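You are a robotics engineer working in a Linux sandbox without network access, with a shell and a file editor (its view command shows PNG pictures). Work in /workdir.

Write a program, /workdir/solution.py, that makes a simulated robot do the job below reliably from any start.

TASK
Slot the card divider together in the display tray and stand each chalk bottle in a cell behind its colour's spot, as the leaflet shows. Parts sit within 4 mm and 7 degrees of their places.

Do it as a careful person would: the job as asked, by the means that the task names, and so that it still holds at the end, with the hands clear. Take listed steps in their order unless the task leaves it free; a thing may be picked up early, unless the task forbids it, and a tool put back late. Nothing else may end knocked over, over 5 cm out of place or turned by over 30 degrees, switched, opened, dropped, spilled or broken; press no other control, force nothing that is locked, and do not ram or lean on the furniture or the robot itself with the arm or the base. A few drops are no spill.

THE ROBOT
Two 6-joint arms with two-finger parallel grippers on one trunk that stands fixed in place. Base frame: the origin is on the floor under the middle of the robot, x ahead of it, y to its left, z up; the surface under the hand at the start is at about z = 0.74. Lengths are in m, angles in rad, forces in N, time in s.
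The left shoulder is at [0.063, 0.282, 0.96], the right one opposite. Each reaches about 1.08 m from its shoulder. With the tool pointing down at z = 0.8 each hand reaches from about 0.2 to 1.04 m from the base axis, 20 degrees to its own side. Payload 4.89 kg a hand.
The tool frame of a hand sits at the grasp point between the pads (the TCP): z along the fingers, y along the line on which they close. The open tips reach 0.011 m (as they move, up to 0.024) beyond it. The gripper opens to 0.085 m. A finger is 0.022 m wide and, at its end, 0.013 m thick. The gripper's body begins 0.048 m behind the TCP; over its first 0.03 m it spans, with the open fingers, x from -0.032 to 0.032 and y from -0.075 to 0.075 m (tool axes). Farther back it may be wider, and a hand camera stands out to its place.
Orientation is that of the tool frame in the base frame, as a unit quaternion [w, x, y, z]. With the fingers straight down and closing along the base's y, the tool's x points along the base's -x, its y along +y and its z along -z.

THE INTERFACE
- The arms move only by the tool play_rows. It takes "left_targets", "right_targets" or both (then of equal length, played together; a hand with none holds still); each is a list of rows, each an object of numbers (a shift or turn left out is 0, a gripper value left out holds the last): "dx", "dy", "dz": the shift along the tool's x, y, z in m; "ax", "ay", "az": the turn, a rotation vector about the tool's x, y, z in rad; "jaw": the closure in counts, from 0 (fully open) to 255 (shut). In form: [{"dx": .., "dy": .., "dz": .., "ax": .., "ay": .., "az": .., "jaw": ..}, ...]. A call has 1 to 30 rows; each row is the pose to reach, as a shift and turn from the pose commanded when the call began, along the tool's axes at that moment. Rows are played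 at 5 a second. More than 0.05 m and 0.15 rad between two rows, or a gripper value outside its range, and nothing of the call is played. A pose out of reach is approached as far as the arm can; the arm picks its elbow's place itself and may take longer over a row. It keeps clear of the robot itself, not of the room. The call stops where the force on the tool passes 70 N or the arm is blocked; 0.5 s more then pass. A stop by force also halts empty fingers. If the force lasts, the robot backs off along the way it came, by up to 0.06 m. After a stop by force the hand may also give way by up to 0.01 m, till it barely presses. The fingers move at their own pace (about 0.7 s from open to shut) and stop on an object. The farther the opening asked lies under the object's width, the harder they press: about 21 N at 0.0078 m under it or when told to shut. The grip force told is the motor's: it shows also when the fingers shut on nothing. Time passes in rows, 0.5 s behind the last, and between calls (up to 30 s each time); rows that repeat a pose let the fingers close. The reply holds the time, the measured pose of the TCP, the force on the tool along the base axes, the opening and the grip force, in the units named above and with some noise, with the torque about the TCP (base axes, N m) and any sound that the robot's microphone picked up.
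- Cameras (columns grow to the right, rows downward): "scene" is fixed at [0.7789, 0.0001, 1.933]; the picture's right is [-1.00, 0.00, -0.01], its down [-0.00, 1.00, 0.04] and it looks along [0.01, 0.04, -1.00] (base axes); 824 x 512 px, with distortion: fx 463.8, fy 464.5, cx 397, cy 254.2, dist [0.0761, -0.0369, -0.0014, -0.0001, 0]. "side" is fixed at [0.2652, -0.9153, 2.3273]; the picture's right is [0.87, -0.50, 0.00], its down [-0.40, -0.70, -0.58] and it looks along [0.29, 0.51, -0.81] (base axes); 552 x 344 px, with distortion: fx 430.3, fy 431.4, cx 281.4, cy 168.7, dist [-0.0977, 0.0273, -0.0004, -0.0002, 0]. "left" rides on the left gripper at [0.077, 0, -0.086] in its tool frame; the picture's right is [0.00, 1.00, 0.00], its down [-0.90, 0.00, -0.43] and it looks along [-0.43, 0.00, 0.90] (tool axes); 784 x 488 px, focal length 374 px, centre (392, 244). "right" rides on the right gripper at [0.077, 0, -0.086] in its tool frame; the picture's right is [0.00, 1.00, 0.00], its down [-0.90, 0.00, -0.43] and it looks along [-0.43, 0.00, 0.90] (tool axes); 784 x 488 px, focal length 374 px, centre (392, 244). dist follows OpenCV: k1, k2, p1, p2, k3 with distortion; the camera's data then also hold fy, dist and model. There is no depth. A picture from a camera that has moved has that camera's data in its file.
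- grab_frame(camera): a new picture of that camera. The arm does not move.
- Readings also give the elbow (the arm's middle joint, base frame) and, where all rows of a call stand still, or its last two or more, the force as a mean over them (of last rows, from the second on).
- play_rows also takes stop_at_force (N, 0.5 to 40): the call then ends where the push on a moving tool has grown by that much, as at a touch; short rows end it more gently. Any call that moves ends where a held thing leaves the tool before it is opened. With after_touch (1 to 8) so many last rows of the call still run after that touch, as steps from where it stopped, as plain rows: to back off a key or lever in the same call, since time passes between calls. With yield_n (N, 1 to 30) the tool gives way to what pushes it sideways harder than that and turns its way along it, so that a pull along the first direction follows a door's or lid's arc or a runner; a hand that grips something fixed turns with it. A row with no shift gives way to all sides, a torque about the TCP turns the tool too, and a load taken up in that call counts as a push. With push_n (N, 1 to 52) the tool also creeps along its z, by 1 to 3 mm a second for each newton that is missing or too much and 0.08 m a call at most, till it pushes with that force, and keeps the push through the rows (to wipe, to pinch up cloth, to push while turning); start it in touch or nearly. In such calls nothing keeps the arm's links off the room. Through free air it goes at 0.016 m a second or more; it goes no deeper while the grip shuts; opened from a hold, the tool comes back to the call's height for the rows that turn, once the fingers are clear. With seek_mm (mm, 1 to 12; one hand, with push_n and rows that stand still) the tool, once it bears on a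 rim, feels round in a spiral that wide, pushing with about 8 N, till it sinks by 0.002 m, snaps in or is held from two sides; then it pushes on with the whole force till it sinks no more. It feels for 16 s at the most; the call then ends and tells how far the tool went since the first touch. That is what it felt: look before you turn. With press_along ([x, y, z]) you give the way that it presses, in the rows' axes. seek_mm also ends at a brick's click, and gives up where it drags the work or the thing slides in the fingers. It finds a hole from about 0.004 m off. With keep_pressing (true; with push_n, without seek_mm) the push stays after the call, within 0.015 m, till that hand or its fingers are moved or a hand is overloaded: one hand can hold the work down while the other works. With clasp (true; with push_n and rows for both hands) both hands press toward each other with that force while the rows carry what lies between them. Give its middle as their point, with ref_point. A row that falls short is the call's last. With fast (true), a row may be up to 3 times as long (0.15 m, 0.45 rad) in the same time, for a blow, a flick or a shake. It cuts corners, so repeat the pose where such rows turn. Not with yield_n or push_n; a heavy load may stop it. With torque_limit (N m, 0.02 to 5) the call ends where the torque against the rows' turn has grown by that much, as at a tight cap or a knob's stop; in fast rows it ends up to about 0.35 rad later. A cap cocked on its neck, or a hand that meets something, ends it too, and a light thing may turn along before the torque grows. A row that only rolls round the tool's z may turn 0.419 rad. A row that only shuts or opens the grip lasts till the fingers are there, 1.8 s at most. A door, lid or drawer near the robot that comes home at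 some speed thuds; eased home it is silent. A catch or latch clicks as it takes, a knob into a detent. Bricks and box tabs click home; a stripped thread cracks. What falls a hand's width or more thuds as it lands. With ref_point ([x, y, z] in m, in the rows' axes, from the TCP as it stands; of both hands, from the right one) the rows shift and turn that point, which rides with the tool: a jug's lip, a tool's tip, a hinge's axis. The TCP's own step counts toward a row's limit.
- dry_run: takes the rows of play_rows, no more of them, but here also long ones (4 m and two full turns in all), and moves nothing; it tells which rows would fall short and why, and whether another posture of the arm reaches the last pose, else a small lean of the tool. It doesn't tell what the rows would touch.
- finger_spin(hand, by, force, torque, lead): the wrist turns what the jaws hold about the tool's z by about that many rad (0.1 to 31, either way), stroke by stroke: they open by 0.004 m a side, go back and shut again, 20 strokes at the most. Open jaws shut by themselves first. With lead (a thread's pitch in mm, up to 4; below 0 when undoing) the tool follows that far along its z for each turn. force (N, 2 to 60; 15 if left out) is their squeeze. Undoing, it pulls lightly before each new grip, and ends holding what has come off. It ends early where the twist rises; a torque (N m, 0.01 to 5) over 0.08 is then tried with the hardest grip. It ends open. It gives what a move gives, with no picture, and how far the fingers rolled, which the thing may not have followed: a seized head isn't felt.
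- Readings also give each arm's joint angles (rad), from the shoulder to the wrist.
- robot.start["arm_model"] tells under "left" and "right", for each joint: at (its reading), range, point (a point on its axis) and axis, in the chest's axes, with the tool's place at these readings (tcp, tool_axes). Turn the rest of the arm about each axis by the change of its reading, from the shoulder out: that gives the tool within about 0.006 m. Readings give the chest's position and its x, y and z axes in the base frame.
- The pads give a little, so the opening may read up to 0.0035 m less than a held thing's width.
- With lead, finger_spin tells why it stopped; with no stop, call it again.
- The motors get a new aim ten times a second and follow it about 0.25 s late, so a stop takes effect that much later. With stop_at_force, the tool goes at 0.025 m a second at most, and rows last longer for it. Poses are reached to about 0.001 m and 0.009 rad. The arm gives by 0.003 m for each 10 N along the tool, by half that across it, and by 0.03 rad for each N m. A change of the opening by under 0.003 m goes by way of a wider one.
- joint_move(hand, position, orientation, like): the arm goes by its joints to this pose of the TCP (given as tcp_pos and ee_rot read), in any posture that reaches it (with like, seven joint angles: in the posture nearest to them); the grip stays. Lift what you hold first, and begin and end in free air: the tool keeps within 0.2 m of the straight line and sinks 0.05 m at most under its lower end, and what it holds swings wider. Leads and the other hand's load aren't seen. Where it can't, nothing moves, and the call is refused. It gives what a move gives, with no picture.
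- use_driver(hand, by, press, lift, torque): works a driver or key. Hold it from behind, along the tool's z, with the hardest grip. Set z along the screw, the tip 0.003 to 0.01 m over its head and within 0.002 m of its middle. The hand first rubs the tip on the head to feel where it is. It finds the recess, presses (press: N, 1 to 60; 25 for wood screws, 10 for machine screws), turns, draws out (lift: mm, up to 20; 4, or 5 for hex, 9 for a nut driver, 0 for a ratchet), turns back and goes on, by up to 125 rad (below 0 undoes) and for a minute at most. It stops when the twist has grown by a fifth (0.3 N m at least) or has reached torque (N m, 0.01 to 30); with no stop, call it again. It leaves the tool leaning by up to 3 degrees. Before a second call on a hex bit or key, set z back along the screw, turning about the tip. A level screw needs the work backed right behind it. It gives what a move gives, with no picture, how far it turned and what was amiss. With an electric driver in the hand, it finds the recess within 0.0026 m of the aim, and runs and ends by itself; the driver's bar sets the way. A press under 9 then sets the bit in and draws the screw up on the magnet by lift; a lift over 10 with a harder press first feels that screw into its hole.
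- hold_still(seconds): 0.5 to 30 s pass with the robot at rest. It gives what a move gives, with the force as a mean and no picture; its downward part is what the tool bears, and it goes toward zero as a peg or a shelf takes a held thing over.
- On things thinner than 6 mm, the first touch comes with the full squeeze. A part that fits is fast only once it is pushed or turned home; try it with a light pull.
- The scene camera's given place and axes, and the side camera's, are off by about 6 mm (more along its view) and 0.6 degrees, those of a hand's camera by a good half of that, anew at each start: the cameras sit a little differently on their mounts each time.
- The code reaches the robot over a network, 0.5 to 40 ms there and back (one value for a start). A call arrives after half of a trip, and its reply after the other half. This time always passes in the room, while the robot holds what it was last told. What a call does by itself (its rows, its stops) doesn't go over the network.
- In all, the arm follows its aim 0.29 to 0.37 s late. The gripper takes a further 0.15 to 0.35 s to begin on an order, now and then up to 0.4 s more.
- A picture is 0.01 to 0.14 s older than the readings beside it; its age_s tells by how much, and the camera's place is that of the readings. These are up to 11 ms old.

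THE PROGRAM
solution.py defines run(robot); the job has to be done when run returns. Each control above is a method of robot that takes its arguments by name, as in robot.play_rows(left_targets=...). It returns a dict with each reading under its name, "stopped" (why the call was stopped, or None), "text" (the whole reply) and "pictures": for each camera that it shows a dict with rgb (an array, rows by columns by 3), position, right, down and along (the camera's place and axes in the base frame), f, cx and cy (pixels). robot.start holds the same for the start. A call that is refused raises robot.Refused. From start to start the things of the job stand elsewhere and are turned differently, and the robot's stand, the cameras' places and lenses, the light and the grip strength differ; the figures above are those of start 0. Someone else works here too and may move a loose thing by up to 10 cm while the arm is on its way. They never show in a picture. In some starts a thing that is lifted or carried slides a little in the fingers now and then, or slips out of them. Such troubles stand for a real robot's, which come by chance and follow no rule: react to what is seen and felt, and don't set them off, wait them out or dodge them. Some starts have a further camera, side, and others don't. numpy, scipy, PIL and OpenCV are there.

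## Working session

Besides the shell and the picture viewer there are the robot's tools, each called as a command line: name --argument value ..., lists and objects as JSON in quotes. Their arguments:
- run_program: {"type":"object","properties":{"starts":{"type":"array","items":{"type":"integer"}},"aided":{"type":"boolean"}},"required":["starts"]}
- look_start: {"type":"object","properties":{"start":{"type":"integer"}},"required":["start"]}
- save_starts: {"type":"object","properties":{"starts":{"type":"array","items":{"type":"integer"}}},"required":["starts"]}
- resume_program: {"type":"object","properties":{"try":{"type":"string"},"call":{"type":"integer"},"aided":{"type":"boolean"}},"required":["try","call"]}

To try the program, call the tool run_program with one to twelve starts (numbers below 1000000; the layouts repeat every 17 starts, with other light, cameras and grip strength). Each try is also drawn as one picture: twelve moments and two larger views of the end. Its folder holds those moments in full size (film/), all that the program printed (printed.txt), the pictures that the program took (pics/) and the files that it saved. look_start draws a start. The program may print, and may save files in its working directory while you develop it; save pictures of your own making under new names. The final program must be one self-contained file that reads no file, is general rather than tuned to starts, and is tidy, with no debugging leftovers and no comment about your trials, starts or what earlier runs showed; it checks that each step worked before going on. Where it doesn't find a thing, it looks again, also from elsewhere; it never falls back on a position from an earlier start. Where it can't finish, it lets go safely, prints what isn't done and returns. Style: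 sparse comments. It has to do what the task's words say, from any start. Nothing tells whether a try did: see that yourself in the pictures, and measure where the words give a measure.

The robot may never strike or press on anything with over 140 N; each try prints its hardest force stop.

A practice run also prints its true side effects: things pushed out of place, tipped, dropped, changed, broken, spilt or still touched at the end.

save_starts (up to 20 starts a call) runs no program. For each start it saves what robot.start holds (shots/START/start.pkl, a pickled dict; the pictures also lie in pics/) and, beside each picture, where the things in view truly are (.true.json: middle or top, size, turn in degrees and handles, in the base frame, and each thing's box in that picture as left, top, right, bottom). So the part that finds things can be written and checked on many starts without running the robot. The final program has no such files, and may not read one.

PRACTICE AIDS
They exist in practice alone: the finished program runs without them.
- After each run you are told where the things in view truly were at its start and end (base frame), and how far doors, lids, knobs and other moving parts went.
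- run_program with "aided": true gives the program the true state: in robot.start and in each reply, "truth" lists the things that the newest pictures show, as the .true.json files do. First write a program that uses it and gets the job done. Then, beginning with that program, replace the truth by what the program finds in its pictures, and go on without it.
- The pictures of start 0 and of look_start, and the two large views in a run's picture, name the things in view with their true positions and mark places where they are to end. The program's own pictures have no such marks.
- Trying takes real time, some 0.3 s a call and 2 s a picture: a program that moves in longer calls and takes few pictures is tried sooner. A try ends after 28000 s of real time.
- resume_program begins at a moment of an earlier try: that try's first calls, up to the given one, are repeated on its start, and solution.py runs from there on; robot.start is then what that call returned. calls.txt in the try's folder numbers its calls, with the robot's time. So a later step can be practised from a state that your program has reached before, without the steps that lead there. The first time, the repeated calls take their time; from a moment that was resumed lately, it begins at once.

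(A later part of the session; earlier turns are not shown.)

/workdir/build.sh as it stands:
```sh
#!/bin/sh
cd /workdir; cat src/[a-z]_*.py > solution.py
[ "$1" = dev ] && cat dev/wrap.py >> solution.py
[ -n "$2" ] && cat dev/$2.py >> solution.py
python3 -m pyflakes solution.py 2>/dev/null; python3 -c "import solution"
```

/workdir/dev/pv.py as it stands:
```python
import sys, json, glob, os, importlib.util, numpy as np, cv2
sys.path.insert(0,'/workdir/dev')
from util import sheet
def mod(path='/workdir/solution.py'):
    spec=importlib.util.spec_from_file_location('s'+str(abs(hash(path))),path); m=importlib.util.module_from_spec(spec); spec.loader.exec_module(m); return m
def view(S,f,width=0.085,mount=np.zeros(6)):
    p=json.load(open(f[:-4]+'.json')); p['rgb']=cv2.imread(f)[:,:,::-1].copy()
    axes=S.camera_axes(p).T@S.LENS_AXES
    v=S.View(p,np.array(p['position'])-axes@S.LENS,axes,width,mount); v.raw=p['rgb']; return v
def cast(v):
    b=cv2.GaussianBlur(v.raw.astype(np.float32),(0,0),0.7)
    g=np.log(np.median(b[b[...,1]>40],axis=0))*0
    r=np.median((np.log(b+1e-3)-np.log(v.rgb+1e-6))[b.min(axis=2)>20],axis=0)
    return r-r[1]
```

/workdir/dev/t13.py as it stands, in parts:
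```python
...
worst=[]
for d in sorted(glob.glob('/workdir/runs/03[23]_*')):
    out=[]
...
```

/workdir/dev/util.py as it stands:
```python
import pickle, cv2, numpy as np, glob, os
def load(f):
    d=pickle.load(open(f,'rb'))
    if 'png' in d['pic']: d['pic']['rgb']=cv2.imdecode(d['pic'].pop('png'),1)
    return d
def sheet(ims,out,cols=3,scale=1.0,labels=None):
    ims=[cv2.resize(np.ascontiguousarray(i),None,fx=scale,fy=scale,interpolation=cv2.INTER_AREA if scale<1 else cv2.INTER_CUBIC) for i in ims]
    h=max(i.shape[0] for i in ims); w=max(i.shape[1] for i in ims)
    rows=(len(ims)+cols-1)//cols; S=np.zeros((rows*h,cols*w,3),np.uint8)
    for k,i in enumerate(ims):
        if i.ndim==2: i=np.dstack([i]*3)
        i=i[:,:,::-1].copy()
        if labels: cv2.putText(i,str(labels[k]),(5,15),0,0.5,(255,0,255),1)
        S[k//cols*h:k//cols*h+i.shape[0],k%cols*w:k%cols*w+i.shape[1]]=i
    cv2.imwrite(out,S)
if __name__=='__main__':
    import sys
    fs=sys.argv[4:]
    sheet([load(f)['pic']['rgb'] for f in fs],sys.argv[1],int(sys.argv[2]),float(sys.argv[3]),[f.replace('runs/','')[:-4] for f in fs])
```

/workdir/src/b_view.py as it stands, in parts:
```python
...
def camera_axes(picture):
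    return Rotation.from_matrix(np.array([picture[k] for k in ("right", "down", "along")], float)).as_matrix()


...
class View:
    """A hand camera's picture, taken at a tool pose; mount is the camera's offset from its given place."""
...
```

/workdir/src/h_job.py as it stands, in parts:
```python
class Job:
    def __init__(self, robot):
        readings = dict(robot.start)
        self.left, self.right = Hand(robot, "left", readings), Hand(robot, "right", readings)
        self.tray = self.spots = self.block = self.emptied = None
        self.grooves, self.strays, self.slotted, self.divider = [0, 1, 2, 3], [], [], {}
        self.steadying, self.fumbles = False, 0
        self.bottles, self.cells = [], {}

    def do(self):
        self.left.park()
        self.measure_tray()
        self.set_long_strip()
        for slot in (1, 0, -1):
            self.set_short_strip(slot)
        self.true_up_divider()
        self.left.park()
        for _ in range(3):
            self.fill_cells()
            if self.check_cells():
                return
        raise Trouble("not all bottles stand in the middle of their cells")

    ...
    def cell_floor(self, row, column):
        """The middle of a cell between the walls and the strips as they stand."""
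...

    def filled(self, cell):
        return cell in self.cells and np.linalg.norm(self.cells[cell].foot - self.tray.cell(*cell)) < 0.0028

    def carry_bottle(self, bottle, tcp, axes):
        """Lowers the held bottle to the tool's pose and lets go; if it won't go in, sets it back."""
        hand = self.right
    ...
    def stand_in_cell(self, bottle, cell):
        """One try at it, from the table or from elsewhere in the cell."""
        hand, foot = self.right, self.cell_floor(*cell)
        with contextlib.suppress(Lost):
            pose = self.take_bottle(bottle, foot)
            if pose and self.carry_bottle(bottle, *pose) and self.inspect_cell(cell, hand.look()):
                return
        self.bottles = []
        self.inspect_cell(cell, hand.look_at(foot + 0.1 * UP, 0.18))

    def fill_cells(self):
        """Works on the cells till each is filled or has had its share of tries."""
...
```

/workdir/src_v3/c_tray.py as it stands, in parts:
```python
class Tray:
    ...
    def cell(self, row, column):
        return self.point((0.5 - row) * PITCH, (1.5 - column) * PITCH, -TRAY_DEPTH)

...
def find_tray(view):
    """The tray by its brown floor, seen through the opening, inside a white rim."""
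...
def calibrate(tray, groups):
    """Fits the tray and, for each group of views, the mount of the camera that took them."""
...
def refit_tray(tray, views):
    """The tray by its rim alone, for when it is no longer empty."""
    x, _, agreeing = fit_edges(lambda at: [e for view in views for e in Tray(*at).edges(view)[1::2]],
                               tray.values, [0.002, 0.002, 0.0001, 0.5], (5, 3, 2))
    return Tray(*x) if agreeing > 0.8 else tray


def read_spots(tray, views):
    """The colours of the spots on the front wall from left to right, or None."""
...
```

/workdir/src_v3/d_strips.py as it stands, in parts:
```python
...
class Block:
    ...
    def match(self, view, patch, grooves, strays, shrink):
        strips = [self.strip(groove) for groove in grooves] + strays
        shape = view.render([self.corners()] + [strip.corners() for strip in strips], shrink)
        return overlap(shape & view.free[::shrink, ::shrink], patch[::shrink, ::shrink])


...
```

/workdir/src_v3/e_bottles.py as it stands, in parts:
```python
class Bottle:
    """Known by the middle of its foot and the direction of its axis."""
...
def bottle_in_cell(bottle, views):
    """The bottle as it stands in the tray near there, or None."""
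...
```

run_program --starts '[115,289,224,298,233,306,215,246,237,296]'

```text
start 115: the program ran to its end; ended at 658 s after 298 calls; force stops 0; side effects: none; picture: runs/041_start115/film.png
truly, at the start (base frame, m): long divider strip middle [0.853, 0.284, 0.783], turned -91.0 degrees; short divider strip middle [0.688, 0.287, 0.783], turned -91.0 degrees; short divider strip middle [0.743, 0.286, 0.783], turned -91.0 degrees; short divider strip middle [0.798, 0.285, 0.783], turned -91.0 degrees; red chalk bottle middle [0.829, -0.468, 0.795], turned 155.0 degrees; red chalk bottle middle [0.65, -0.475, 0.795], turned 14.0 degrees; yellow chalk bottle middle [0.641, -0.237, 0.795], turned -82.0 degrees; yellow chalk bottle middle [0.893, -0.29, 0.795], turned -135.0 degrees; blue chalk bottle middle [0.733, -0.265, 0.795], turned 54.0 degrees; blue chalk bottle middle [0.757, -0.385, 0.795], turned 82.0 degrees; green chalk bottle middle [0.881, -0.193, 0.795], turned 12.0 degrees; green chalk bottle middle [0.638, -0.313, 0.795], turned -101.0 degrees; display tray middle [0.74, -0.05, 0.775], turned -90.0 degrees; grooved block middle [0.771, 0.286, 0.752], turned -91.0 degrees
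truly, at the end (base frame, m): long divider strip middle [0.739, -0.049, 0.785], turned -90.0 degrees; short divider strip middle [0.739, 0.003, 0.785], turned 0.0 degrees; short divider strip middle [0.738, -0.048, 0.785], turned 0.0 degrees; short divider strip middle [0.738, -0.102, 0.785], turned 0.0 degrees; red chalk bottle middle [0.711, 0.03, 0.805], turned -167.0 degrees; red chalk bottle middle [0.766, 0.03, 0.805], turned 70.0 degrees; yellow chalk bottle middle [0.765, -0.023, 0.805], turned -67.0 degrees; yellow chalk bottle middle [0.714, -0.023, 0.805], turned -84.0 degrees; blue chalk bottle middle [0.765, -0.075, 0.805], turned 99.0 degrees; blue chalk bottle middle [0.713, -0.078, 0.805], turned 107.0 degrees; green chalk bottle middle [0.712, -0.129, 0.805], turned 51.0 degrees; green chalk bottle middle [0.766, -0.13, 0.805], turned -86.0 degrees; grooved block middle [0.776, 0.286, 0.752], turned -91.0 degrees
The divider is built and all bottles stand in their cells.

start 289: the program ran to its end; ended at 616 s after 268 calls; force stops 0; side effects: none; picture: runs/041_start289/film.png
truly, at the start (base frame, m): long divider strip middle [0.95, 0.401, 0.783], turned -74.0 degrees; short divider strip middle [0.791, 0.357, 0.783], turned -74.0 degrees; short divider strip middle [0.844, 0.372, 0.783], turned -74.0 degrees; short divider strip middle [0.897, 0.387, 0.783], turned -74.0 degrees; red chalk bottle middle [0.751, -0.365, 0.795], turned 135.0 degrees; red chalk bottle middle [0.617, -0.384, 0.795], turned -5.0 degrees; yellow chalk bottle middle [0.646, -0.158, 0.795], turned -86.0 degrees; yellow chalk bottle middle [0.963, -0.206, 0.795], turned -125.0 degrees; blue chalk bottle middle [0.875, -0.09, 0.795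], turned 41.0 degrees; blue chalk bottle middle [0.819, -0.276, 0.795], turned 127.0 degrees; green chalk bottle middle [0.751, -0.159, 0.795], turned -50.0 degrees; green chalk bottle middle [0.66, -0.237, 0.795], turned -16.0 degrees; grooved block middle [0.871, 0.379, 0.752], turned -74.0 degrees; display tray middle [0.74, 0.05, 0.775], turned -90.0 degrees
truly, at the end (base frame, m): long divider strip middle [0.741, 0.049, 0.785], turned -90.0 degrees; short divider strip middle [0.741, 0.102, 0.785], turned 0.0 degrees; short divider strip middle [0.741, 0.05, 0.785], turned 0.0 degrees; short divider strip middle [0.741, -0.004, 0.785], turned 0.0 degrees; red chalk bottle middle [0.715, 0.128, 0.805], turned 173.0 degrees; red chalk bottle middle [0.768, 0.129, 0.805], turned 34.0 degrees; yellow chalk bottle middle [0.768, 0.075, 0.805], turned -58.0 degrees; yellow chalk bottle middle [0.714, 0.075, 0.805], turned -87.0 degrees; blue chalk bottle middle [0.714, 0.022, 0.805], turned 67.0 degrees; blue chalk bottle middle [0.767, 0.023, 0.805], turned 164.0 degrees; green chalk bottle middle [0.714, -0.029, 0.805], turned -39.0 degrees; green chalk bottle middle [0.768, -0.03, 0.805], turned -1.0 degrees; grooved block middle [0.871, 0.379, 0.752], turned -74.0 degrees
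The divider is built and all bottles stand in their cells.

start 224: the program ran to its end; ended at 777 s after 343 calls; force stops 0; side effects: none; picture: runs/041_start224/film.png
truly, at the start (base frame, m): long divider strip middle [0.902, 0.225, 0.783], turned -98.0 degrees; short divider strip middle [0.738, 0.248, 0.783], turned -98.0 degrees; short divider strip middle [0.793, 0.24, 0.783], turned -98.0 degrees; short divider strip middle [0.847, 0.233, 0.783], turned -98.0 degrees; red chalk bottle middle [0.83, -0.497, 0.795], turned 123.0 degrees; red chalk bottle middle [0.725, -0.486, 0.795], turned 19.0 degrees; yellow chalk bottle middle [0.729, -0.329, 0.795], turned -81.0 degrees; yellow chalk bottle middle [0.962, -0.422, 0.795], turned -146.0 degrees; blue chalk bottle middle [0.912, -0.257, 0.795], turned -177.0 degrees; blue chalk bottle middle [0.799, -0.369, 0.795], turned 95.0 degrees; green chalk bottle middle [0.892, -0.335, 0.795], turned -159.0 degrees; green chalk bottle middle [0.73, -0.401, 0.795], turned -25.0 degrees; display tray middle [0.79, -0.1, 0.775], turned -90.0 degrees; grooved block middle [0.82, 0.236, 0.752], turned -98.0 degrees
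truly, at the end (base frame, m): long divider strip middle [0.79, -0.101, 0.785], turned -90.0 degrees; short divider strip middle [0.79, -0.047, 0.785], turned 0.0 degrees; short divider strip middle [0.79, -0.101, 0.785], turned 0.0 degrees; short divider strip middle [0.79, -0.154, 0.785], turned 0.0 degrees; red chalk bottle middle [0.763, -0.02, 0.805], turned 158.0 degrees; red chalk bottle middle [0.817, -0.02, 0.805], turned 54.0 degrees; yellow chalk bottle middle [0.816, -0.074, 0.805], turned -77.0 degrees; yellow chalk bottle middle [0.764, -0.074, 0.805], turned -136.0 degrees; blue chalk bottle middle [0.816, -0.128, 0.805], turned -137.0 degrees; blue chalk bottle middle [0.762, -0.127, 0.805], turned -71.0 degrees; green chalk bottle middle [0.763, -0.18, 0.805], turned -148.0 degrees; green chalk bottle middle [0.816, -0.18, 0.805], turned -7.0 degrees; grooved block middle [0.82, 0.236, 0.752], turned -98.0 degrees
The divider is built and all bottles stand in their cells.

start 298: the program ran to its end; ended at 627 s after 271 calls; force stops 0; side effects: none; picture: runs/041_start298/film.png
truly, at the start (base frame, m): long divider strip middle [0.995, 0.373, 0.783], turned -110.0 degrees; short divider strip middle [0.84, 0.428, 0.783], turned -110.0 degrees; short divider strip middle [0.892, 0.409, 0.783], turned -110.0 degrees; short divider strip middle [0.943, 0.391, 0.783], turned -110.0 degrees; red chalk bottle middle [0.883, -0.351, 0.795], turned -11.0 degrees; red chalk bottle middle [0.721, -0.35, 0.795], turned 21.0 degrees; yellow chalk bottle middle [0.759, -0.128, 0.795], turned -105.0 degrees; yellow chalk bottle middle [0.964, -0.28, 0.795], turned -116.0 degrees; blue chalk bottle middle [0.838, -0.15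, 0.795], turned 37.0 degrees; blue chalk bottle middle [0.856, -0.26, 0.795], turned 111.0 degrees; green chalk bottle middle [0.988, -0.117, 0.795], turned -146.0 degrees; green chalk bottle middle [0.746, -0.267, 0.795], turned -78.0 degrees; grooved block middle [0.918, 0.4, 0.752], turned -110.0 degrees
truly, at the end (base frame, m): long divider strip middle [0.839, 0.049, 0.785], turned 90.0 degrees; short divider strip middle [0.838, 0.101, 0.785], turned 1.0 degrees; short divider strip middle [0.839, 0.049, 0.785], turned 0.0 degrees; short divider strip middle [0.839, -0.005, 0.785], turned 0.0 degrees; red chalk bottle middle [0.812, 0.128, 0.805], turned 22.0 degrees; red chalk bottle middle [0.864, 0.13, 0.805], turned 53.0 degrees; yellow chalk bottle middle [0.867, 0.076, 0.805], turned -109.0 degrees; yellow chalk bottle middle [0.813, 0.075, 0.805], turned -77.0 degrees; blue chalk bottle middle [0.865, 0.023, 0.805], turned 77.0 degrees; blue chalk bottle middle [0.813, 0.019, 0.805], turned 130.0 degrees; green chalk bottle middle [0.813, -0.032, 0.805], turned -108.0 degrees; green chalk bottle middle [0.867, -0.032, 0.805], turned -62.0 degrees; grooved block middle [0.923, 0.399, 0.752], turned -111.0 degrees
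The divider is built and all bottles stand in their cells.

start 233: the program ran to its end; ended at 748 s after 339 calls; force stops 0; side effects: none; picture: runs/041_start233/film.png
truly, at the start (base frame, m): long divider strip middle [0.97, 0.273, 0.783], turned -56.0 degrees; short divider strip middle [0.833, 0.182, 0.783], turned -56.0 degrees; short divider strip middle [0.878, 0.212, 0.783], turned -56.0 degrees; short divider strip middle [0.924, 0.243, 0.783], turned -56.0 degrees; red chalk bottle middle [0.856, -0.47, 0.795], turned 142.0 degrees; red chalk bottle middle [0.775, -0.458, 0.795], turned 14.0 degrees; yellow chalk bottle middle [0.679, -0.226, 0.795], turned -107.0 degrees; yellow chalk bottle middle [0.918, -0.35, 0.795], turned -140.0 degrees; blue chalk bottle middle [0.769, -0.267, 0.795], turned 36.0 degrees; blue chalk bottle middle [0.828, -0.361, 0.795], turned 59.0 degrees; green chalk bottle middle [0.957, -0.272, 0.795], turned 158.0 degrees; green chalk bottle middle [0.706, -0.393, 0.795], turned 79.0 degrees
truly, at the end (base frame, m): long divider strip middle [0.79, -0.05, 0.785], turned -90.0 degrees; short divider strip middle [0.79, 0.002, 0.785], turned 0.0 degrees; short divider strip middle [0.79, -0.05, 0.785], turned 0.0 degrees; short divider strip middle [0.79, -0.104, 0.785], turned 0.0 degrees; red chalk bottle middle [0.763, 0.03, 0.805], turned -73.0 degrees; red chalk bottle middle [0.817, 0.029, 0.805], turned 80.0 degrees; yellow chalk bottle middle [0.817, -0.024, 0.805], turned -95.0 degrees; yellow chalk bottle middle [0.764, -0.023, 0.805], turned -86.0 degrees; blue chalk bottle middle [0.817, -0.078, 0.805], turned 79.0 degrees; blue chalk bottle middle [0.764, -0.077, 0.805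], turned 81.0 degrees; green chalk bottle middle [0.763, -0.131, 0.805], turned -160.0 degrees; green chalk bottle middle [0.816, -0.132, 0.805], turned 99.0 degrees
The divider is built and all bottles stand in their cells.

start 306: the program ran to its end; ended at 612 s after 270 calls; force stops 0; side effects: none; picture: runs/041_start306/film.png
truly, at the start (base frame, m): long divider strip middle [0.95, 0.401, 0.783], turned -74.0 degrees; short divider strip middle [0.791, 0.357, 0.783], turned -74.0 degrees; short divider strip middle [0.844, 0.372, 0.783], turned -74.0 degrees; short divider strip middle [0.897, 0.387, 0.783], turned -74.0 degrees; red chalk bottle middle [0.751, -0.365, 0.795], turned 135.0 degrees; red chalk bottle middle [0.617, -0.384, 0.795], turned -5.0 degrees; yellow chalk bottle middle [0.646, -0.158, 0.795], turned -86.0 degrees; yellow chalk bottle middle [0.963, -0.206, 0.795], turned -125.0 degrees; blue chalk bottle middle [0.875, -0.09, 0.795], turned 41.0 degrees; blue chalk bottle middle [0.819, -0.276, 0.795], turned 127.0 degrees; green chalk bottle middle [0.751, -0.159, 0.795], turned -50.0 degrees; green chalk bottle middle [0.66, -0.237, 0.795], turned -16.0 degrees; display tray middle [0.74, 0.05, 0.775], turned -90.0 degrees; grooved block middle [0.871, 0.379, 0.752], turned -74.0 degrees
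truly, at the end (base frame, m): long divider strip middle [0.739, 0.049, 0.785], turned -90.0 degrees; short divider strip middle [0.74, 0.102, 0.785], turned 0.0 degrees; short divider strip middle [0.739, 0.048, 0.785], turned 0.0 degrees; short divider strip middle [0.74, -0.004, 0.785], turned 0.0 degrees; red chalk bottle middle [0.713, 0.128, 0.805], turned 169.0 degrees; red chalk bottle middle [0.766, 0.128, 0.805], turned 35.0 degrees; yellow chalk bottle middle [0.767, 0.075, 0.805], turned -58.0 degrees; yellow chalk bottle middle [0.713, 0.076, 0.805], turned -87.0 degrees; blue chalk bottle middle [0.713, 0.023, 0.805], turned 66.0 degrees; blue chalk bottle middle [0.766, 0.022, 0.805], turned 163.0 degrees; green chalk bottle middle [0.712, -0.03, 0.805], turned -39.0 degrees; green chalk bottle middle [0.765, -0.028, 0.805], turned -1.0 degrees; grooved block middle [0.871, 0.379, 0.752], turned -74.0 degrees
The divider is built and all bottles stand in their cells.

start 215: the program ran to its end; ended at 630 s after 282 calls; force stops 0; side effects: none; picture: runs/041_start215/film.png
truly, at the start (base frame, m): long divider strip middle [0.959, 0.239, 0.783], turned -65.0 degrees; short divider strip middle [0.81, 0.17, 0.783], turned -65.0 degrees; short divider strip middle [0.859, 0.193, 0.783], turned -65.0 degrees; short divider strip middle [0.909, 0.216, 0.783], turned -65.0 degrees; red chalk bottle middle [0.878, -0.489, 0.795], turned 140.0 degrees; red chalk bottle middle [0.789, -0.539, 0.795], turned 6.0 degrees; yellow chalk bottle middle [0.676, -0.282, 0.795], turned -118.0 degrees; yellow chalk bottle middle [0.867, -0.411, 0.795], turned 75.0 degrees; blue chalk bottle middle [0.766, -0.315, 0.795], turned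 32.0 degrees; blue chalk bottle middle [0.786, -0.443, 0.795], turned 105.0 degrees; green chalk bottle middle [0.948, -0.328, 0.795], turned -166.0 degrees; green chalk bottle middle [0.703, -0.409, 0.795], turned -37.0 degrees; grooved block middle [0.884, 0.204, 0.752], turned -65.0 degrees; display tray middle [0.79, -0.1, 0.775], turned -90.0 degrees
truly, at the end (base frame, m): long divider strip middle [0.79, -0.098, 0.785], turned -90.0 degrees; short divider strip middle [0.79, -0.046, 0.785], turned 1.0 degrees; short divider strip middle [0.79, -0.099, 0.785], turned 0.0 degrees; short divider strip middle [0.791, -0.151, 0.785], turned 0.0 degrees; red chalk bottle middle [0.764, -0.022, 0.805], turned -171.0 degrees; red chalk bottle middle [0.816, -0.019, 0.805], turned 75.0 degrees; yellow chalk bottle middle [0.816, -0.072, 0.805], turned -104.0 degrees; yellow chalk bottle middle [0.763, -0.073, 0.805], turned 86.0 degrees; blue chalk bottle middle [0.817, -0.127, 0.805], turned 76.0 degrees; blue chalk bottle middle [0.763, -0.127, 0.805], turned 130.0 degrees; green chalk bottle middle [0.765, -0.178, 0.805], turned -125.0 degrees; green chalk bottle middle [0.816, -0.178, 0.805], turned -18.0 degrees
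The divider is built and all bottles stand in their cells.

start 246: the program ran to its end; ended at 745 s after 334 calls; force stops 0; side effects: none; picture: runs/041_start246/film.png
truly, at the start (base frame, m): long divider strip middle [0.919, 0.151, 0.783], turned -79.0 degrees; short divider strip middle [0.757, 0.119, 0.783], turned -79.0 degrees; short divider strip middle [0.811, 0.13, 0.783], turned -79.0 degrees; short divider strip middle [0.865, 0.14, 0.783], turned -79.0 degrees; red chalk bottle middle [0.886, -0.537, 0.795], turned 128.0 degrees; red chalk bottle middle [0.756, -0.512, 0.795], turned 19.0 degrees; yellow chalk bottle middle [0.717, -0.308, 0.795], turned -107.0 degrees; yellow chalk bottle middle [1.064, -0.363, 0.795], turned -81.0 degrees; blue chalk bottle middle [0.812, -0.33, 0.795], turned -79.0 degrees; blue chalk bottle middle [0.889, -0.445, 0.795], turned 68.0 degrees; green chalk bottle middle [0.971, -0.318, 0.795], turned -163.0 degrees; green chalk bottle middle [0.775, -0.41, 0.795], turned -69.0 degrees; grooved block middle [0.838, 0.135, 0.752], turned -79.0 degrees; display tray middle [0.84, -0.1, 0.775], turned -90.0 degrees
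truly, at the end (base frame, m): long divider strip middle [0.838, -0.1, 0.785], turned -90.0 degrees; short divider strip middle [0.838, -0.048, 0.785], turned 0.0 degrees; short divider strip middle [0.839, -0.101, 0.785], turned 0.0 degrees; short divider strip middle [0.839, -0.153, 0.785], turned 0.0 degrees; red chalk bottle middle [0.813, -0.02, 0.805], turned 165.0 degrees; red chalk bottle middle [0.865, -0.021, 0.805], turned 56.0 degrees; yellow chalk bottle middle [0.813, -0.074, 0.805], turned 72.0 degrees; yellow chalk bottle middle [0.865, -0.074, 0.805], turned -78.0 degrees; blue chalk bottle middle [0.865, -0.128, 0.805], turned -38.0 degrees; blue chalk bottle middle [0.812, -0.126, 0.805], turned 91.0 degrees; green chalk bottle middle [0.812, -0.179, 0.805], turned -153.0 degrees; green chalk bottle middle [0.865, -0.179, 0.805], turned -52.0 degrees
The divider is built and all bottles stand in their cells.

start 237: the program ran to its end; ended at 652 s after 287 calls; force stops 0; side effects: none; picture: runs/041_start237/film.png
truly, at the start (base frame, m): long divider strip middle [0.899, 0.194, 0.783], turned -68.0 degrees; short divider strip middle [0.746, 0.133, 0.783], turned -68.0 degrees; short divider strip middle [0.797, 0.153, 0.783], turned -68.0 degrees; short divider strip middle [0.848, 0.173, 0.783], turned -68.0 degrees; red chalk bottle middle [0.743, -0.529, 0.795], turned 159.0 degrees; red chalk bottle middle [0.661, -0.52, 0.795], turned 14.0 degrees; yellow chalk bottle middle [0.655, -0.333, 0.795], turned 27.0 degrees; yellow chalk bottle middle [0.878, -0.447, 0.795], turned -149.0 degrees; blue chalk bottle middle [0.743, -0.307, 0.795], turned 119.0 degrees; blue chalk bottle middle [0.733, -0.416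, 0.795], turned 90.0 degrees; green chalk bottle middle [0.905, -0.302, 0.795], turned 167.0 degrees; green chalk bottle middle [0.636, -0.43, 0.795], turned -36.0 degrees; display tray middle [0.74, -0.1, 0.775], turned -90.0 degrees; grooved block middle [0.823, 0.163, 0.752], turned -68.0 degrees
truly, at the end (base frame, m): long divider strip middle [0.74, -0.099, 0.785], turned -90.0 degrees; short divider strip middle [0.74, -0.046, 0.785], turned 0.0 degrees; short divider strip middle [0.74, -0.1, 0.785], turned 0.0 degrees; short divider strip middle [0.741, -0.153, 0.785], turned 0.0 degrees; red chalk bottle middle [0.714, -0.019, 0.805], turned -159.0 degrees; red chalk bottle middle [0.766, -0.02, 0.805], turned 71.0 degrees; yellow chalk bottle middle [0.766, -0.073, 0.805], turned 48.0 degrees; yellow chalk bottle middle [0.713, -0.073, 0.805], turned -91.0 degrees; blue chalk bottle middle [0.713, -0.127, 0.805], turned 134.0 degrees; blue chalk bottle middle [0.767, -0.127, 0.805], turned 144.0 degrees; green chalk bottle middle [0.713, -0.18, 0.805], turned -153.0 degrees; green chalk bottle middle [0.767, -0.179, 0.805], turned -14.0 degrees
The divider is built and all bottles stand in their cells.

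start 296: the program ran to its end; ended at 609 s after 270 calls; force stops 0; side effects: none; picture: runs/041_start296/film.png
truly, at the start (base frame, m): long divider strip middle [0.9, 0.141, 0.783], turned -108.0 degrees; short divider strip middle [0.743, 0.191, 0.783], turned -108.0 degrees; short divider strip middle [0.795, 0.174, 0.783], turned -108.0 degrees; short divider strip middle [0.848, 0.157, 0.783], turned -108.0 degrees; red chalk bottle middle [0.844, -0.527, 0.795], turned 142.0 degrees; red chalk bottle middle [0.662, -0.485, 0.795], turned 9.0 degrees; yellow chalk bottle middle [0.643, -0.335, 0.795], turned -95.0 degrees; yellow chalk bottle middle [0.843, -0.4, 0.795], turned -55.0 degrees; blue chalk bottle middle [0.735, -0.319, 0.795], turned 34.0 degrees; blue chalk bottle middle [0.741, -0.4, 0.795], turned 82.0 degrees; green chalk bottle middle [0.909, -0.286, 0.795], turned 41.0 degrees; green chalk bottle middle [0.66, -0.41, 0.795], turned -43.0 degrees; grooved block middle [0.822, 0.166, 0.752], turned -108.0 degrees; display tray middle [0.74, -0.1, 0.775], turned -90.0 degrees
truly, at the end (base frame, m): long divider strip middle [0.741, -0.099, 0.785], turned -90.0 degrees; short divider strip middle [0.741, -0.047, 0.785], turned 0.0 degrees; short divider strip middle [0.74, -0.099, 0.785], turned 0.0 degrees; short divider strip middle [0.74, -0.152, 0.785], turned 0.0 degrees; red chalk bottle middle [0.715, -0.019, 0.805], turned 166.0 degrees; red chalk bottle middle [0.767, -0.019, 0.805], turned 77.0 degrees; yellow chalk bottle middle [0.766, -0.072, 0.805], turned -74.0 degrees; yellow chalk bottle middle [0.715, -0.074, 0.805], turned 0.0 degrees; blue chalk bottle middle [0.766, -0.127, 0.805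], turned 34.0 degrees; blue chalk bottle middle [0.714, -0.124, 0.805], turned 105.0 degrees; green chalk bottle middle [0.713, -0.178, 0.805], turned 50.0 degrees; green chalk bottle middle [0.767, -0.18, 0.805], turned -23.0 degrees
The divider is built and all bottles stand in their cells.
```

```bash
cd /workdir; cat dev/wrap.py; sed -n 1,141p src/e_bottles.py; ls runs/041_start298/pics | tail -12 | tr '\n' ' '
```

```text
# ---- development wrapper: logs only ----
_run = run


def run(robot):
    import sys, pickle, traceback, inspect, time
    from scipy.optimize import linear_sum_assignment as lsa
    out = sys.stdout
    sys.stdout = open("log.txt", "w", buffering=1)
    np.set_printoptions(suppress=True, precision=4, linewidth=200)
    S = dict(n=0, r=dict(robot.start), held={}, known=[dict(t) for t in robot.start.get("truth", [])], events=[], hands={})

    def where():
        return "/".join(f.function for f in inspect.stack(0)[::-1] if f.function in vars(Job) and f.function != "do" or f.function in ("lower",))

    def event(*a):
        print(*a)
        S["events"].append(" ".join(map(str, a))[:150])

    def nearest(names, p):
        c = [t for t in S["r"].get("truth", []) if any(n in t["name"] for n in names)]
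        return min(c, key=lambda t: np.linalg.norm(np.array(t["centre"]) - p)) if c else None

    def watch(r):
        S["r"].update(r)
        clock = S["r"]["clock"]
        extra = [l for l in r.get("text", "").split("\n") if l and not l.startswith(("left", "right", "chest", "clock", "stopped"))]
        if extra and "clock" in r:
            print("TEXT", clock, extra)
        if r.get("stopped"):
            print("STOP", clock, where(), r["stopped"][:50], "L", r["left_tcp_pos"], "R", r["right_tcp_pos"])
        if "truth" not in r:
            return
        for side, h in S["hands"].items():
            if h.holding and "clock" in r:
                p = np.array(r[side + "_tcp_pos"]); R = Rotation.from_quat(np.roll(r[side + "_ee_rot"], -1)).as_matrix()
                H = S["held"].get(side)
                t = nearest([H["name"]] if H else ["strip", "bottle"], p + (R @ H["rel"] if H else -0.03 * UP))
                if not t:
                    continue
                rel = R.T @ (np.array(t["centre"]) - p)
                if not H:
                    S["held"][side] = dict(name=t["name"], rel=rel, t=clock, z=p[2]); print("grip", clock, t["name"], r[side + "_grip_width"], r[side + "_gripper_force"], np.round(tool_angles(R)), np.round(rel * 1000, 1))
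                elif np.linalg.norm(rel - H["rel"]) > 0.0018:
                    print("SLID", clock, "after %.1f s dz %.3f" % (clock - H["t"], p[2] - H["z"]), t["name"], np.round(R @ (rel - H["rel"]) * 1000, 1), t["centre"], t["yaw"], t["tilt"], t["foot_top_z"], r[side + "_grip_width"])
                    H["rel"] = rel
            elif not h.holding:
                S["held"].pop(side, None)
        for name in {t["name"] for t in r["truth"]}:
            A = [t for t in r["truth"] if t["name"] == name]; B = [k for k in S["known"] if k["name"] == name]
            D = np.array([[np.linalg.norm(np.array(k["centre"]) - t["centre"]) ** 0.5 for k in B] for t in A]).reshape(len(A), len(B))
            ii, jj = lsa(D)
            for i, j in zip(ii, jj):
                if D[i, j] ** 2 > 0.005:
                    if not any(H["name"] == name for H in S["held"].values()):
                        print("MOVED", clock, where(), name, B[j]["centre"], A[i]["centre"], B[j]["yaw"], A[i]["yaw"], A[i]["tilt"], "R", S["r"]["right_tcp_pos"], "L", S["r"]["left_tcp_pos"])
                    B[j].update(A[i])
            S["known"].extend(dict(A[i]) for i in range(len(A)) if i not in ii)

    class Proxy:
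        Refused, state = robot.Refused, S
        start = {k: v for k, v in robot.start.items() if k != "truth"}

        def __getattr__(self, name):
            def call(**kw):
                S["calls"] = S.get("calls", 0) + 1
                r = inject(robot, name, kw, where(), S) if "inject" in globals() else None
                r = r or getattr(robot, name)(**kw)
                watch(r)
                S["last"] = r
                return {k: v for k, v in r.items() if k != "truth"}
            return call

    look, init, play, grip = Hand.look, Hand.__init__, Hand._play, Hand.grip

    def logged_look(self):
        view = look(self)
        r = S["last"]; pic = dict(r["pictures"][self.side]); pic["png"] = cv2.imencode(".png", pic.pop("rgb"))[1]; S["n"] += 1
        pickle.dump(dict(pic=pic, truth=r.get("truth"), p=self.tcp, R=self.axes, side=self.side, w=self.width, mount=self.mount, call=S["calls"]),
                    open("%03d_%s_%s.pkl" % (S["n"], self.side, where().split("/")[-1]), "wb"))
        return view

    def logged_init(self, *a):
        init(self, *a); S["hands"][self.side] = self

    def logged_play(self, poses, jaw=None, touch=None, push=None):
        try:
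            ok = play(self, poses, jaw, touch, push)
        except Lost:
            event("LOST", S["r"]["clock"], "call", S["calls"], where(), self.tcp)
            raise
        S.setdefault("errs", []).append(self.tcp - poses[-1][0] if ok else np.zeros(3))
        return ok

    def logged_grip(self, *a):
        ok = grip(self, *a)
        print("call", S["calls"], where(), "grip", ok, self.width)
        watch({k: v for k, v in S["r"].items() if k not in ("text", "stopped")})
        return ok

    feel = Job.feel_down

    def logged_feel(self, hand, tcp, enough, nudges, force=5):
        n = S["calls"]
        t = nearest(["strip", "bottle"], hand.tcp - 0.03 * UP)
        print("call", n, "feel", where(), "aim", tcp, "thing", t and (t["centre"], t["yaw"], t["tilt"], t["foot_top_z"]), "tcp", hand.tcp)
        ok = feel(self, hand, tcp, enough, nudges, force)
        print("   felt", ok, "calls", S["calls"] - n, "above %.4f" % (hand.tcp[2] - tcp[2]), S["r"][hand.side + "_force"])
        if S["calls"] - n > 2:
            event("NUDGED", where(), S["calls"] - n, ok)
        return ok

    inspect_, see_ = Job.inspect_cell, Job.see_divider

    def logged_inspect(self, cell, views):
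        there = inspect_(self, cell, views); ok = self.filled(cell)
        m = self.tray.cell(*cell); t = nearest(["bottle"], m + 0.055 * UP); b = self.cells.get(cell)
        print("CELL", cell, ok, "seen", b and np.round((b.foot - m)[:2] * 1000, 1), "true", t and (np.round((t["centre"] - m)[:2] * 1000, 1), t["tilt"]), where())
        if not ok and b:
            event("OFFCELL", cell, b and np.round((b.foot - m)[:2] * 1000, 1))
        return there

    def logged_see(self, slots, views):
        strips = see_(self, slots, views)
        for slot, q in zip(slots, strips):
            seat = self.seat(slot); t = nearest(["long" if slot is None else "short"], seat.top)
            print("STRIP", slot, q and np.round(np.r_[(q.top - seat.top) * 1000, q.yaw, q.pitch], 1), "true", t and (np.round((t["centre"] - seat.top + 0.035 * UP) * 1000, 1), t["yaw"], t["tilt"]))
        return strips

    right_ = Job.right_bottle

    def logged_right(self, bottle):
        print("RIGHTING call", S["calls"], bottle.paint, bottle.point(0.055), round(heading(bottle.axis)), "tilt", round(np.degrees(np.arccos(bottle.axis[2]))))
        right_(self, bottle)
        print("RIGHTED", [(t["centre"], t["tilt"]) for t in S["known"] if bottle.paint in t["name"]])
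        S["steps"] = S.get("steps", []) + ["right:" + bottle.paint[0] + ("L" if bottle.lying else "F")]

    Job.right_bottle = logged_right

    def show(v):
        if isinstance(v, Strip):
            return "Strip(%d mid %s yaw %.0f pitch %.0f tilt %.0f)" % (v.length * 1000, np.round(v.middle, 4), v.yaw, v.pitch, np.degrees(np.arccos(np.clip(v.axes[2, 2], -1, 1))))
        if isinstance(v, np.ndarray):
            return "R%s" % np.round(tool_angles(v)) if v.shape == (3, 3) else str(np.round(v, 4)) if v.size < 8 else "array"
        return "(" + ", ".join(map(show, v)) + ")" if isinstance(v, (tuple, list)) else str(v)

    def traced(name):
        f = getattr(Job, name)

        def g(self, *a):
            print(">>", name, "call", S["calls"], show(a)[:300])
            v = f(self, *a)
            print("<<", name, "call", S["calls"], show(v)[:400], [(t["name"][:5], t["centre"], t["yaw"], t["tilt"]) for t in S["r"].get("truth", []) if "strip" in t["name"]])
            S["steps"] = S.get("steps", []) + [name.split("_")[-1 if name[0] == "h" else 0] + ("" if v is not None and v is not False or name[:2] == "pu" else "!")]
            return v
        setattr(Job, name, g)

    def shown(name):
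        f = getattr(Job, name)

        def g(self, *a):
            v = f(self, *a)
            print("==", name, show(v)[:300])
            return v
        setattr(Job, name, g)

    shown("plan_regrip"); shown("plan_setdown")
    survey_ = Job.survey_bottles

    def logged_survey(self, wide):
        survey_(self, wide)
        print("SURVEY", wide, [(b.paint[0], np.round(b.point(0.055), 3).tolist(), round(np.degrees(np.arccos(b.axis[2])))) for b in self.bottles])
        if wide:
            S["steps"] = S.get("steps", []) + ["wide"]
    Job.survey_bottles = logged_survey

    for name in ("search_strip", "plan_lift", "lift_stray", "hand_over", "hand_back", "push_stray"):
        traced(name)
    Job.inspect_cell, Job.see_divider = logged_inspect, logged_see
    Hand.look, Hand.__init__, Hand._play, Hand.grip, Job.feel_down = logged_look, logged_init, logged_play, logged_grip, logged_feel
    t0 = time.process_time()
    try:
        _run(Proxy())
    except Exception:
        traceback.print_exc(file=sys.stdout)
    E = np.array(S.get("errs", [[0, 0, 0]])) * 1000
    print("aim errors", E.std(0), np.percentile(np.abs(E), 98, axis=0), "cpu %.0f" % (time.process_time() - t0), "clock", S["r"]["clock"], "calls", S.get("calls"), "pics", S["n"])
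    lines = open("log.txt").read().split("\n")
    sys.stdout = out
    print("\n".join([e for e in S["events"] if not (e.startswith("LOST") and "inject" in globals())][:10] + [" ".join(S.get("steps", []))] + [l[:200] for l in lines if l.startswith(("Not ", "The ", "Trace")) or "Error" in l]))


class Bottle:
    """Known by the middle of its foot and the direction of its axis."""

    def __init__(self, paint, foot, axis=UP):
        self.paint, self.foot, self.axis = paint, np.array(foot, float), unit(np.array(axis, float))
        self.standing, self.lying = self.axis[2] > 1 - 1e-9, abs(self.axis[2]) < 1e-9
        self.axes = np.roll(frame(self.axis, UP + [0.001, 0, 0]), -1, axis=1)

    def point(self, height):
        return self.foot + height * self.axis

    def moved(self, shift, degrees=(0, 0, 0)):
        axis = rot(np.radians(degrees)) @ self.axis
        return Bottle(self.paint, self.point(0.06) + shift - 0.06 * axis, axis)

    def near(self, other):
        return np.linalg.norm(self.point(0.05) - other.point(0.05)) < 0.038

    def rings(self, profile):
        return np.vstack([self.point(height) + radius * CIRCLE @ self.axes.T[:2] for height, radius in profile])

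    def skin(self):
        heights = np.linspace(0, CAP[1][0], 15)
        return self.rings(zip(heights, np.interp(heights, *zip(*HEEL, *SHOULDER, *CAP))))

    def hull(self):
        return self.rings(CAP + SHOULDER + (() if self.standing else HEEL))

    def rule_out(self, views):
        """Keeps its patches from counting for another bottle of its colour."""
        for view in views:
            view.votes(self.paint)[view.render([self.rings(HEEL + SHOULDER), self.rings(CAP)])] = 0

    def votes(self, view):
        """The picture's votes within the outline of the coloured parts, less what the label hides of them."""
        pixels = np.clip(view.pixel(self.hull()), 0, np.array(view.shape[::-1]) - 1).astype(int)
        (left, top), (right, bottom) = pixels.min(axis=0), pixels.max(axis=0) + 1
        eye = (view.place - self.foot) @ self.axis
        parts = (SHOULDER, CAP) + (() if self.standing else (HEEL, LABEL))
        painted = np.zeros((bottom - top, right - left), bool)
        for part in sorted(parts, key=lambda p: min(eye - p[0][0], p[-1][0] - eye)):
            painted[view.render([self.rings(part)], window=(left, top, right, bottom))] = part is not LABEL
        return view.votes(self.paint)[top:bottom, left:right][painted]

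    def score(self, views):
        return sum(self.votes(view).sum() for view in views)

    def shares(self, views):
        """For each view that shows most of the bottle, how well it agrees: 1 at best."""
        found = [self.votes(view) for view in views if view.sees(self.hull()).mean() > 0.6]
        return [votes.sum() / np.abs(votes).sum() for votes in found if np.abs(votes).sum() > 0.4 * len(votes) > 0]

    def shows(self, views):
        """Whether two or more views agree on it; what a fallen one lies behind or leans on may hide parts of it."""
        shares = self.shares(views)
        if self.standing:
            return len(shares) > 1 and min(shares) > 0.75
        return len(shares) > 1 and np.median(shares) > (0.7 if self.lying else 0.55)

    def edges(self, view):
        """The far arcs of an upright bottle's cap and shoulder, which show above the divider."""
        away = heading(self.foot - view.place)
        outward = np.array([flat(away + angle) for angle in range(-100, 101, 8)])
        return [Edge(view, self.point(height) + radius * outward, np.cross(outward, UP), self.point(height), self.paint)
                for height, radius in (CAP[1], SHOULDER[1])]


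def refit_bottle(bottle, views, step=0.004, halvings=4):
    """The bottle near where it was: standing, lying or leaning as before."""
    leaning = not bottle.standing and not bottle.lying
    steps = step * np.array([1, 1, 1, 2000, 2000, 2000]) * [1, 1, leaning, leaning, leaning, not bottle.standing]
    _, x = climb(lambda at: bottle.moved(at[:3], at[3:]).score(views), np.zeros(6), steps, halvings)
    return bottle.moved(x[:3], x[3:])


def bottle_in_cell(bottle, views):
    """The bottle as it stands in the tray near there, or None."""
    rough = refit_bottle(bottle, views, 0.002, 1)
    if min(rough.shares(views), default=0) < 0.35 or not rough.near(bottle):
        return None
    x, errors, _ = fit_edges(lambda at: [e for view in views for e in Bottle(bottle.paint, at).edges(view)],
                             rough.foot, [0.003, 0.003, 0.0001], (6, 4, 2))
    return Bottle(bottle.paint, x) if errors.max() < 0.001 else None


def bottle_on_table(tray, paint, view, pixel, views):
    """The bottle, standing or lying beside the tray, whose shoulder shows at the pixel; or None."""
    high, low = view.on_level(pixel, TABLE + 0.07), view.on_level(pixel, TABLE + BODY)
    lying = [Bottle(paint, low - 0.065 * flat(yaw), flat(yaw)) for yaw in range(0, 360, 20)]
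    for guess in (Bottle(paint, at_height(high, TABLE)), max(lying, key=lambda b: b.score([view]))):
        bottle = refit_bottle(guess, [view], 0.008, 1)
        if min(bottle.shares([view]), default=0) > 0.55 and not tray.covers(bottle.point(0.055), 0.01):
            bottle = refit_bottle(bottle, views, 0.004, 2)
            if bottle.shows(views):
                return bottle
    return None


def bottle_anywhere(paint, view, pixel, views):
    """The same for a bottle in any pose; the other views tell how far along the line of sight it is."""
    points = np.array([view.on_level(pixel, z) for z in np.arange(0.76, 0.92, 0.005)])
    support = np.sum([v.sample(v.votes(paint), v.pixel(points)) * v.sees(points) for v in views], axis=0)
    if support.max() < 2.5:
        return None
    point = points[gaussian_filter1d(support, 2).argmax()]
    views = sorted((v for v in views if v.sees(point)), key=lambda v: np.linalg.norm(v.place - point))[:5]
    axes = [tool(yaw, lean)[:, 2] for yaw in range(0, 360, 30) for lean in range(15, 180, 30)]
    fits = []
    for height in (0.07, 0.005):
        guesses = sorted((Bottle(paint, point - height * axis, axis) for axis in axes), key=lambda b: -b.score(views))
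        fits += [refit_bottle(guess, views, 0.008, 2) for guess in guesses[:2]]
    bottle = max(fits, key=lambda b: b.score(views))
    return bottle if bottle.shows(views) and bottle.skin()[:, 2].min() > TABLE - 0.005 else None


def find_bottles(views, known, finder):
    """The bottles, other than the known ones, that the finder makes of the views' coloured patches."""
    found, tried = [], []
    for bottle in known:
        bottle.rule_out(views)
    for paint, view in itertools.product(COLOURS, views):
        room = cv2.distanceTransform((view.votes(paint) > 0).astype(np.uint8), cv2.DIST_L2, 3)
        peaks = np.argwhere((room > 6) & (room == cv2.dilate(room, np.ones((21, 21), np.uint8))))
        for v, u in sorted(peaks, key=lambda peak: -room[peak[0], peak[1]]):
            place, others = view.on_level((u, v), TABLE + 0.07), [b for b in known + found if b.paint == paint]
            if len(others) > 1 or view.votes(paint)[v, u] == 0 or any(np.linalg.norm(place - p) < 0.005 for p in tried):
                continue
            tried.append(place)
            bottle = 0.4 < place[0] < 1.25 and abs(place[1]) < 0.9 and finder(paint, view, (u, v), views)
            if bottle and not any(bottle.near(other) for other in others):
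                bottle.rule_out(views)
                found.append(bottle)
    return found


def opening_for(height):
    return 0.048 if height == CAP_BITE else 0.064


291_right.json 291_right.png 303_right.json 303_right.png 305_right.json 305_right.png 307_right.json 307_right.png 309_right.json 309_right.png 311_right.json 311_right.png 
```

```bash
cd /workdir; python3 - <<'EOF'
import glob,cv2,numpy as np
fs=sorted(glob.glob('runs/041_start298/pics/*_right.png'))[-4:]
ims=[cv2.imread(f)[0:380,120:700] for f in fs[1:3]]
f=cv2.imread('runs/041_start298/film.png')[600:,:]
cv2.imwrite('dev/o.png',np.vstack([cv2.resize(np.hstack(ims),(1280,419)),f]))
EOF
```

```text
(no output)
```

View /workdir/dev/o.png

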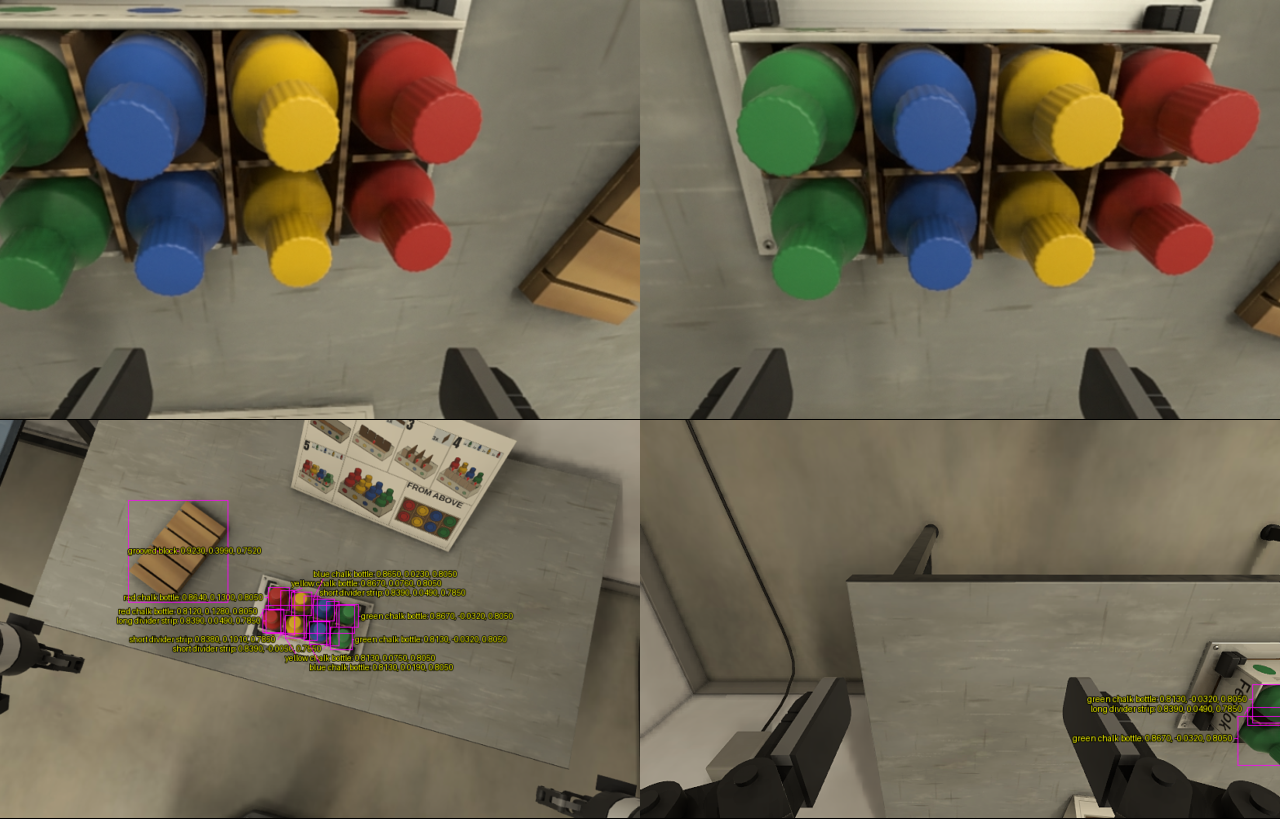

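```bash
cd /workdir; cat > dev/t14.py <<'EOF'
import re,glob,numpy as np
np.set_printoptions(suppress=True,precision=1,linewidth=200)
allE=[];allT=[]
for f in sorted(glob.glob('/workdir/runs/02[4-9]_*/log.txt')+glob.glob('/workdir/runs/03[01]_*/log.txt')):
    E=[];T=[]
    for l in open(f):
        m=re.match(r'CELL .* seen \[(.*?)\] true \(array\(\[(.*?)\]\).*check_cells',l)
        if m:
            s=np.array(m[1].split(),float); t=np.array(m[2].split(','),float); E.append(s-t); T.append(t)
    if len(E)>=8:
        E=np.array(E[-8:]); allE.append(E); allT.append(np.array(T[-8:]))
A=np.array(allE); print(A.shape,'bias',A.mean((0,1)),'per-run bias sd',A.mean(1).std(0).round(2).tolist(),'within sd',(A-A.mean(1,keepdims=True)).std((0,1)).round(2).tolist())
print('per cell bias',A.mean(0).T); print('err pct',np.percentile(np.linalg.norm(A,axis=2),[50,90,99,100]))
print('true pct',np.percentile(np.linalg.norm(np.array(allT),axis=2),[50,75,90,99,100]))
EOF
python3 dev/t14.py
cat > dev/t15.py <<'EOF'
from pv import *
np.set_printoptions(suppress=True,precision=1,linewidth=200)
S=mod()
def V(f,casts,mount=None):
    p=json.load(open(f[:-4]+'.json')); p['rgb']=cv2.imread(f)[:,:,::-1].copy()
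    axes=S.camera_axes(p).T@S.LENS_AXES
    return S.View(p,np.array(p['position'])-axes@S.LENS,axes,0.085,mount,casts)
def replay(d):
    R=sorted(glob.glob(d+'/pics/*_right.png'))[1:]; L=sorted(glob.glob(d+'/pics/*_left.png'))[1:]
    v0=V(R[0],[]); tray=S.find_tray(v0); cr=[v0.cast]; cl=[V(L[0],[]).cast]
    g=[[V(f,cr) for f in R[1:6]],[V(f,cl) for f in L[:5]]]
    for x in g: tray=S.calibrate(tray,[x])
    tray=S.calibrate(tray,g); mr,ml=g[0][0].mount,g[1][0].mount
    spots=S.read_spots(tray,sum(g,[]))
    t1=S.refit_tray(tray,[V(f,cl,ml) for f in L[-3:]])
    last=[V(f,cr,mr) for f in R[-4:]]
    return tray,t1,last,spots,[V(f,cr,mr) for f in R]
if __name__=='__main__':
  for d in sys.argv[1:]:
    tray,t1,last,spots,_=replay('/workdir/runs/'+d)
    print(d,'tray',tray.values*[1000,1000,1000,1],'left refit',t1.values*[1000,1000,1000,1],'final refit',S.refit_tray(t1,last).values*[1000,1000,1000,1])
    for c in range(4):
        print([ (lambda b: b and (b.foot[:2]*1000, round(1000*np.linalg.norm(b.foot-t1.cell(r,c)),1)))(S.bottle_in_cell(S.Bottle(spots[c],t1.cell(r,c)),[last[c]])) for r in (0,1)])
EOF
cd dev; python3 t15.py 041_start298
```

```text
(8, 8, 2) bias [-0.3  0.1] per-run bias sd [0.13, 0.22] within sd [0.29, 0.25]
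per cell bias [[-0.3 -0.3 -0.2 -0.6 -0.1 -0.3 -0.  -0.4]
 [ 0.3  0.2  0.1  0.   0.1 -0.   0.1 -0.1]]
err pct [0.5 0.8 1.1 1.1]
true pct [1.  1.4 1.9 2.8 2.8]
041_start298 tray [840.4  50.  804.1   0. ] left refit [839.6  48.8 804.1   0.2] final refit [839.6  48.8 804.1   0.2]
[(array([864.9, 130.5]), np.float64(2.2)), (array([812.3, 128.4]), np.float64(0.5))]
[(array([867.4,  76.8]), np.float64(2.0)), (array([812.9,  75.7]), np.float64(0.5))]
[(array([866.7,  23.5]), np.float64(1.2)), (array([813.5,  20.2]), np.float64(2.0))]
[(array([867.8, -31. ]), np.float64(1.4)), (array([813.5, -31.5]), np.float64(0.7))]
```

```bash
cd /workdir; rm -rf src_v4; cp -r src src_v4; cp solution.py dev/solution_v4.py; python3 - <<'EOF'
import sys; sys.path.insert(0,'/workdir/dev'); from sub import sub
j='src/h_job.py'
sub(j,'self.bottles, self.cells = [], {}','self.bottles, self.cells, self.trimmed = [], {}, set()')
sub(j,'''        for _ in range(3):
            self.fill_cells()''','''        for _ in range(5):
            self.fill_cells()''')
sub(j,'''    def filled(self, cell):
        return cell in self.cells and np.linalg.norm(self.cells[cell].foot - self.tray.cell(*cell)) < 0.0028
''','''    def filled(self, cell):
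        """Whether a bottle stands in the cell's middle; less is asked once its place has been trimmed."""
        leeway = 0.0028 if cell in self.trimmed else 0.0018
        return cell in self.cells and np.linalg.norm(self.cells[cell].foot - self.tray.cell(*cell)) < leeway
''')
sub(j,'''        hand, foot = self.right, self.cell_floor(*cell)
''','''        hand, foot = self.right, self.cell_floor(*cell)
        if cell in self.cells:
            self.trimmed.add(cell)
''')
EOF
cat > dev/trim.py <<'EOF'


_filled, _check = Job.filled, Job.check_cells


def _strict(self, cell):
    return _filled(self, cell) and (cell in self.trimmed or not getattr(self, "checked", False))


def _checked(self):
    self.checked = True
    return _check(self)


Job.filled, Job.check_cells = _strict, _checked
EOF
./build.sh dev trim
```

```text
(no output)
```

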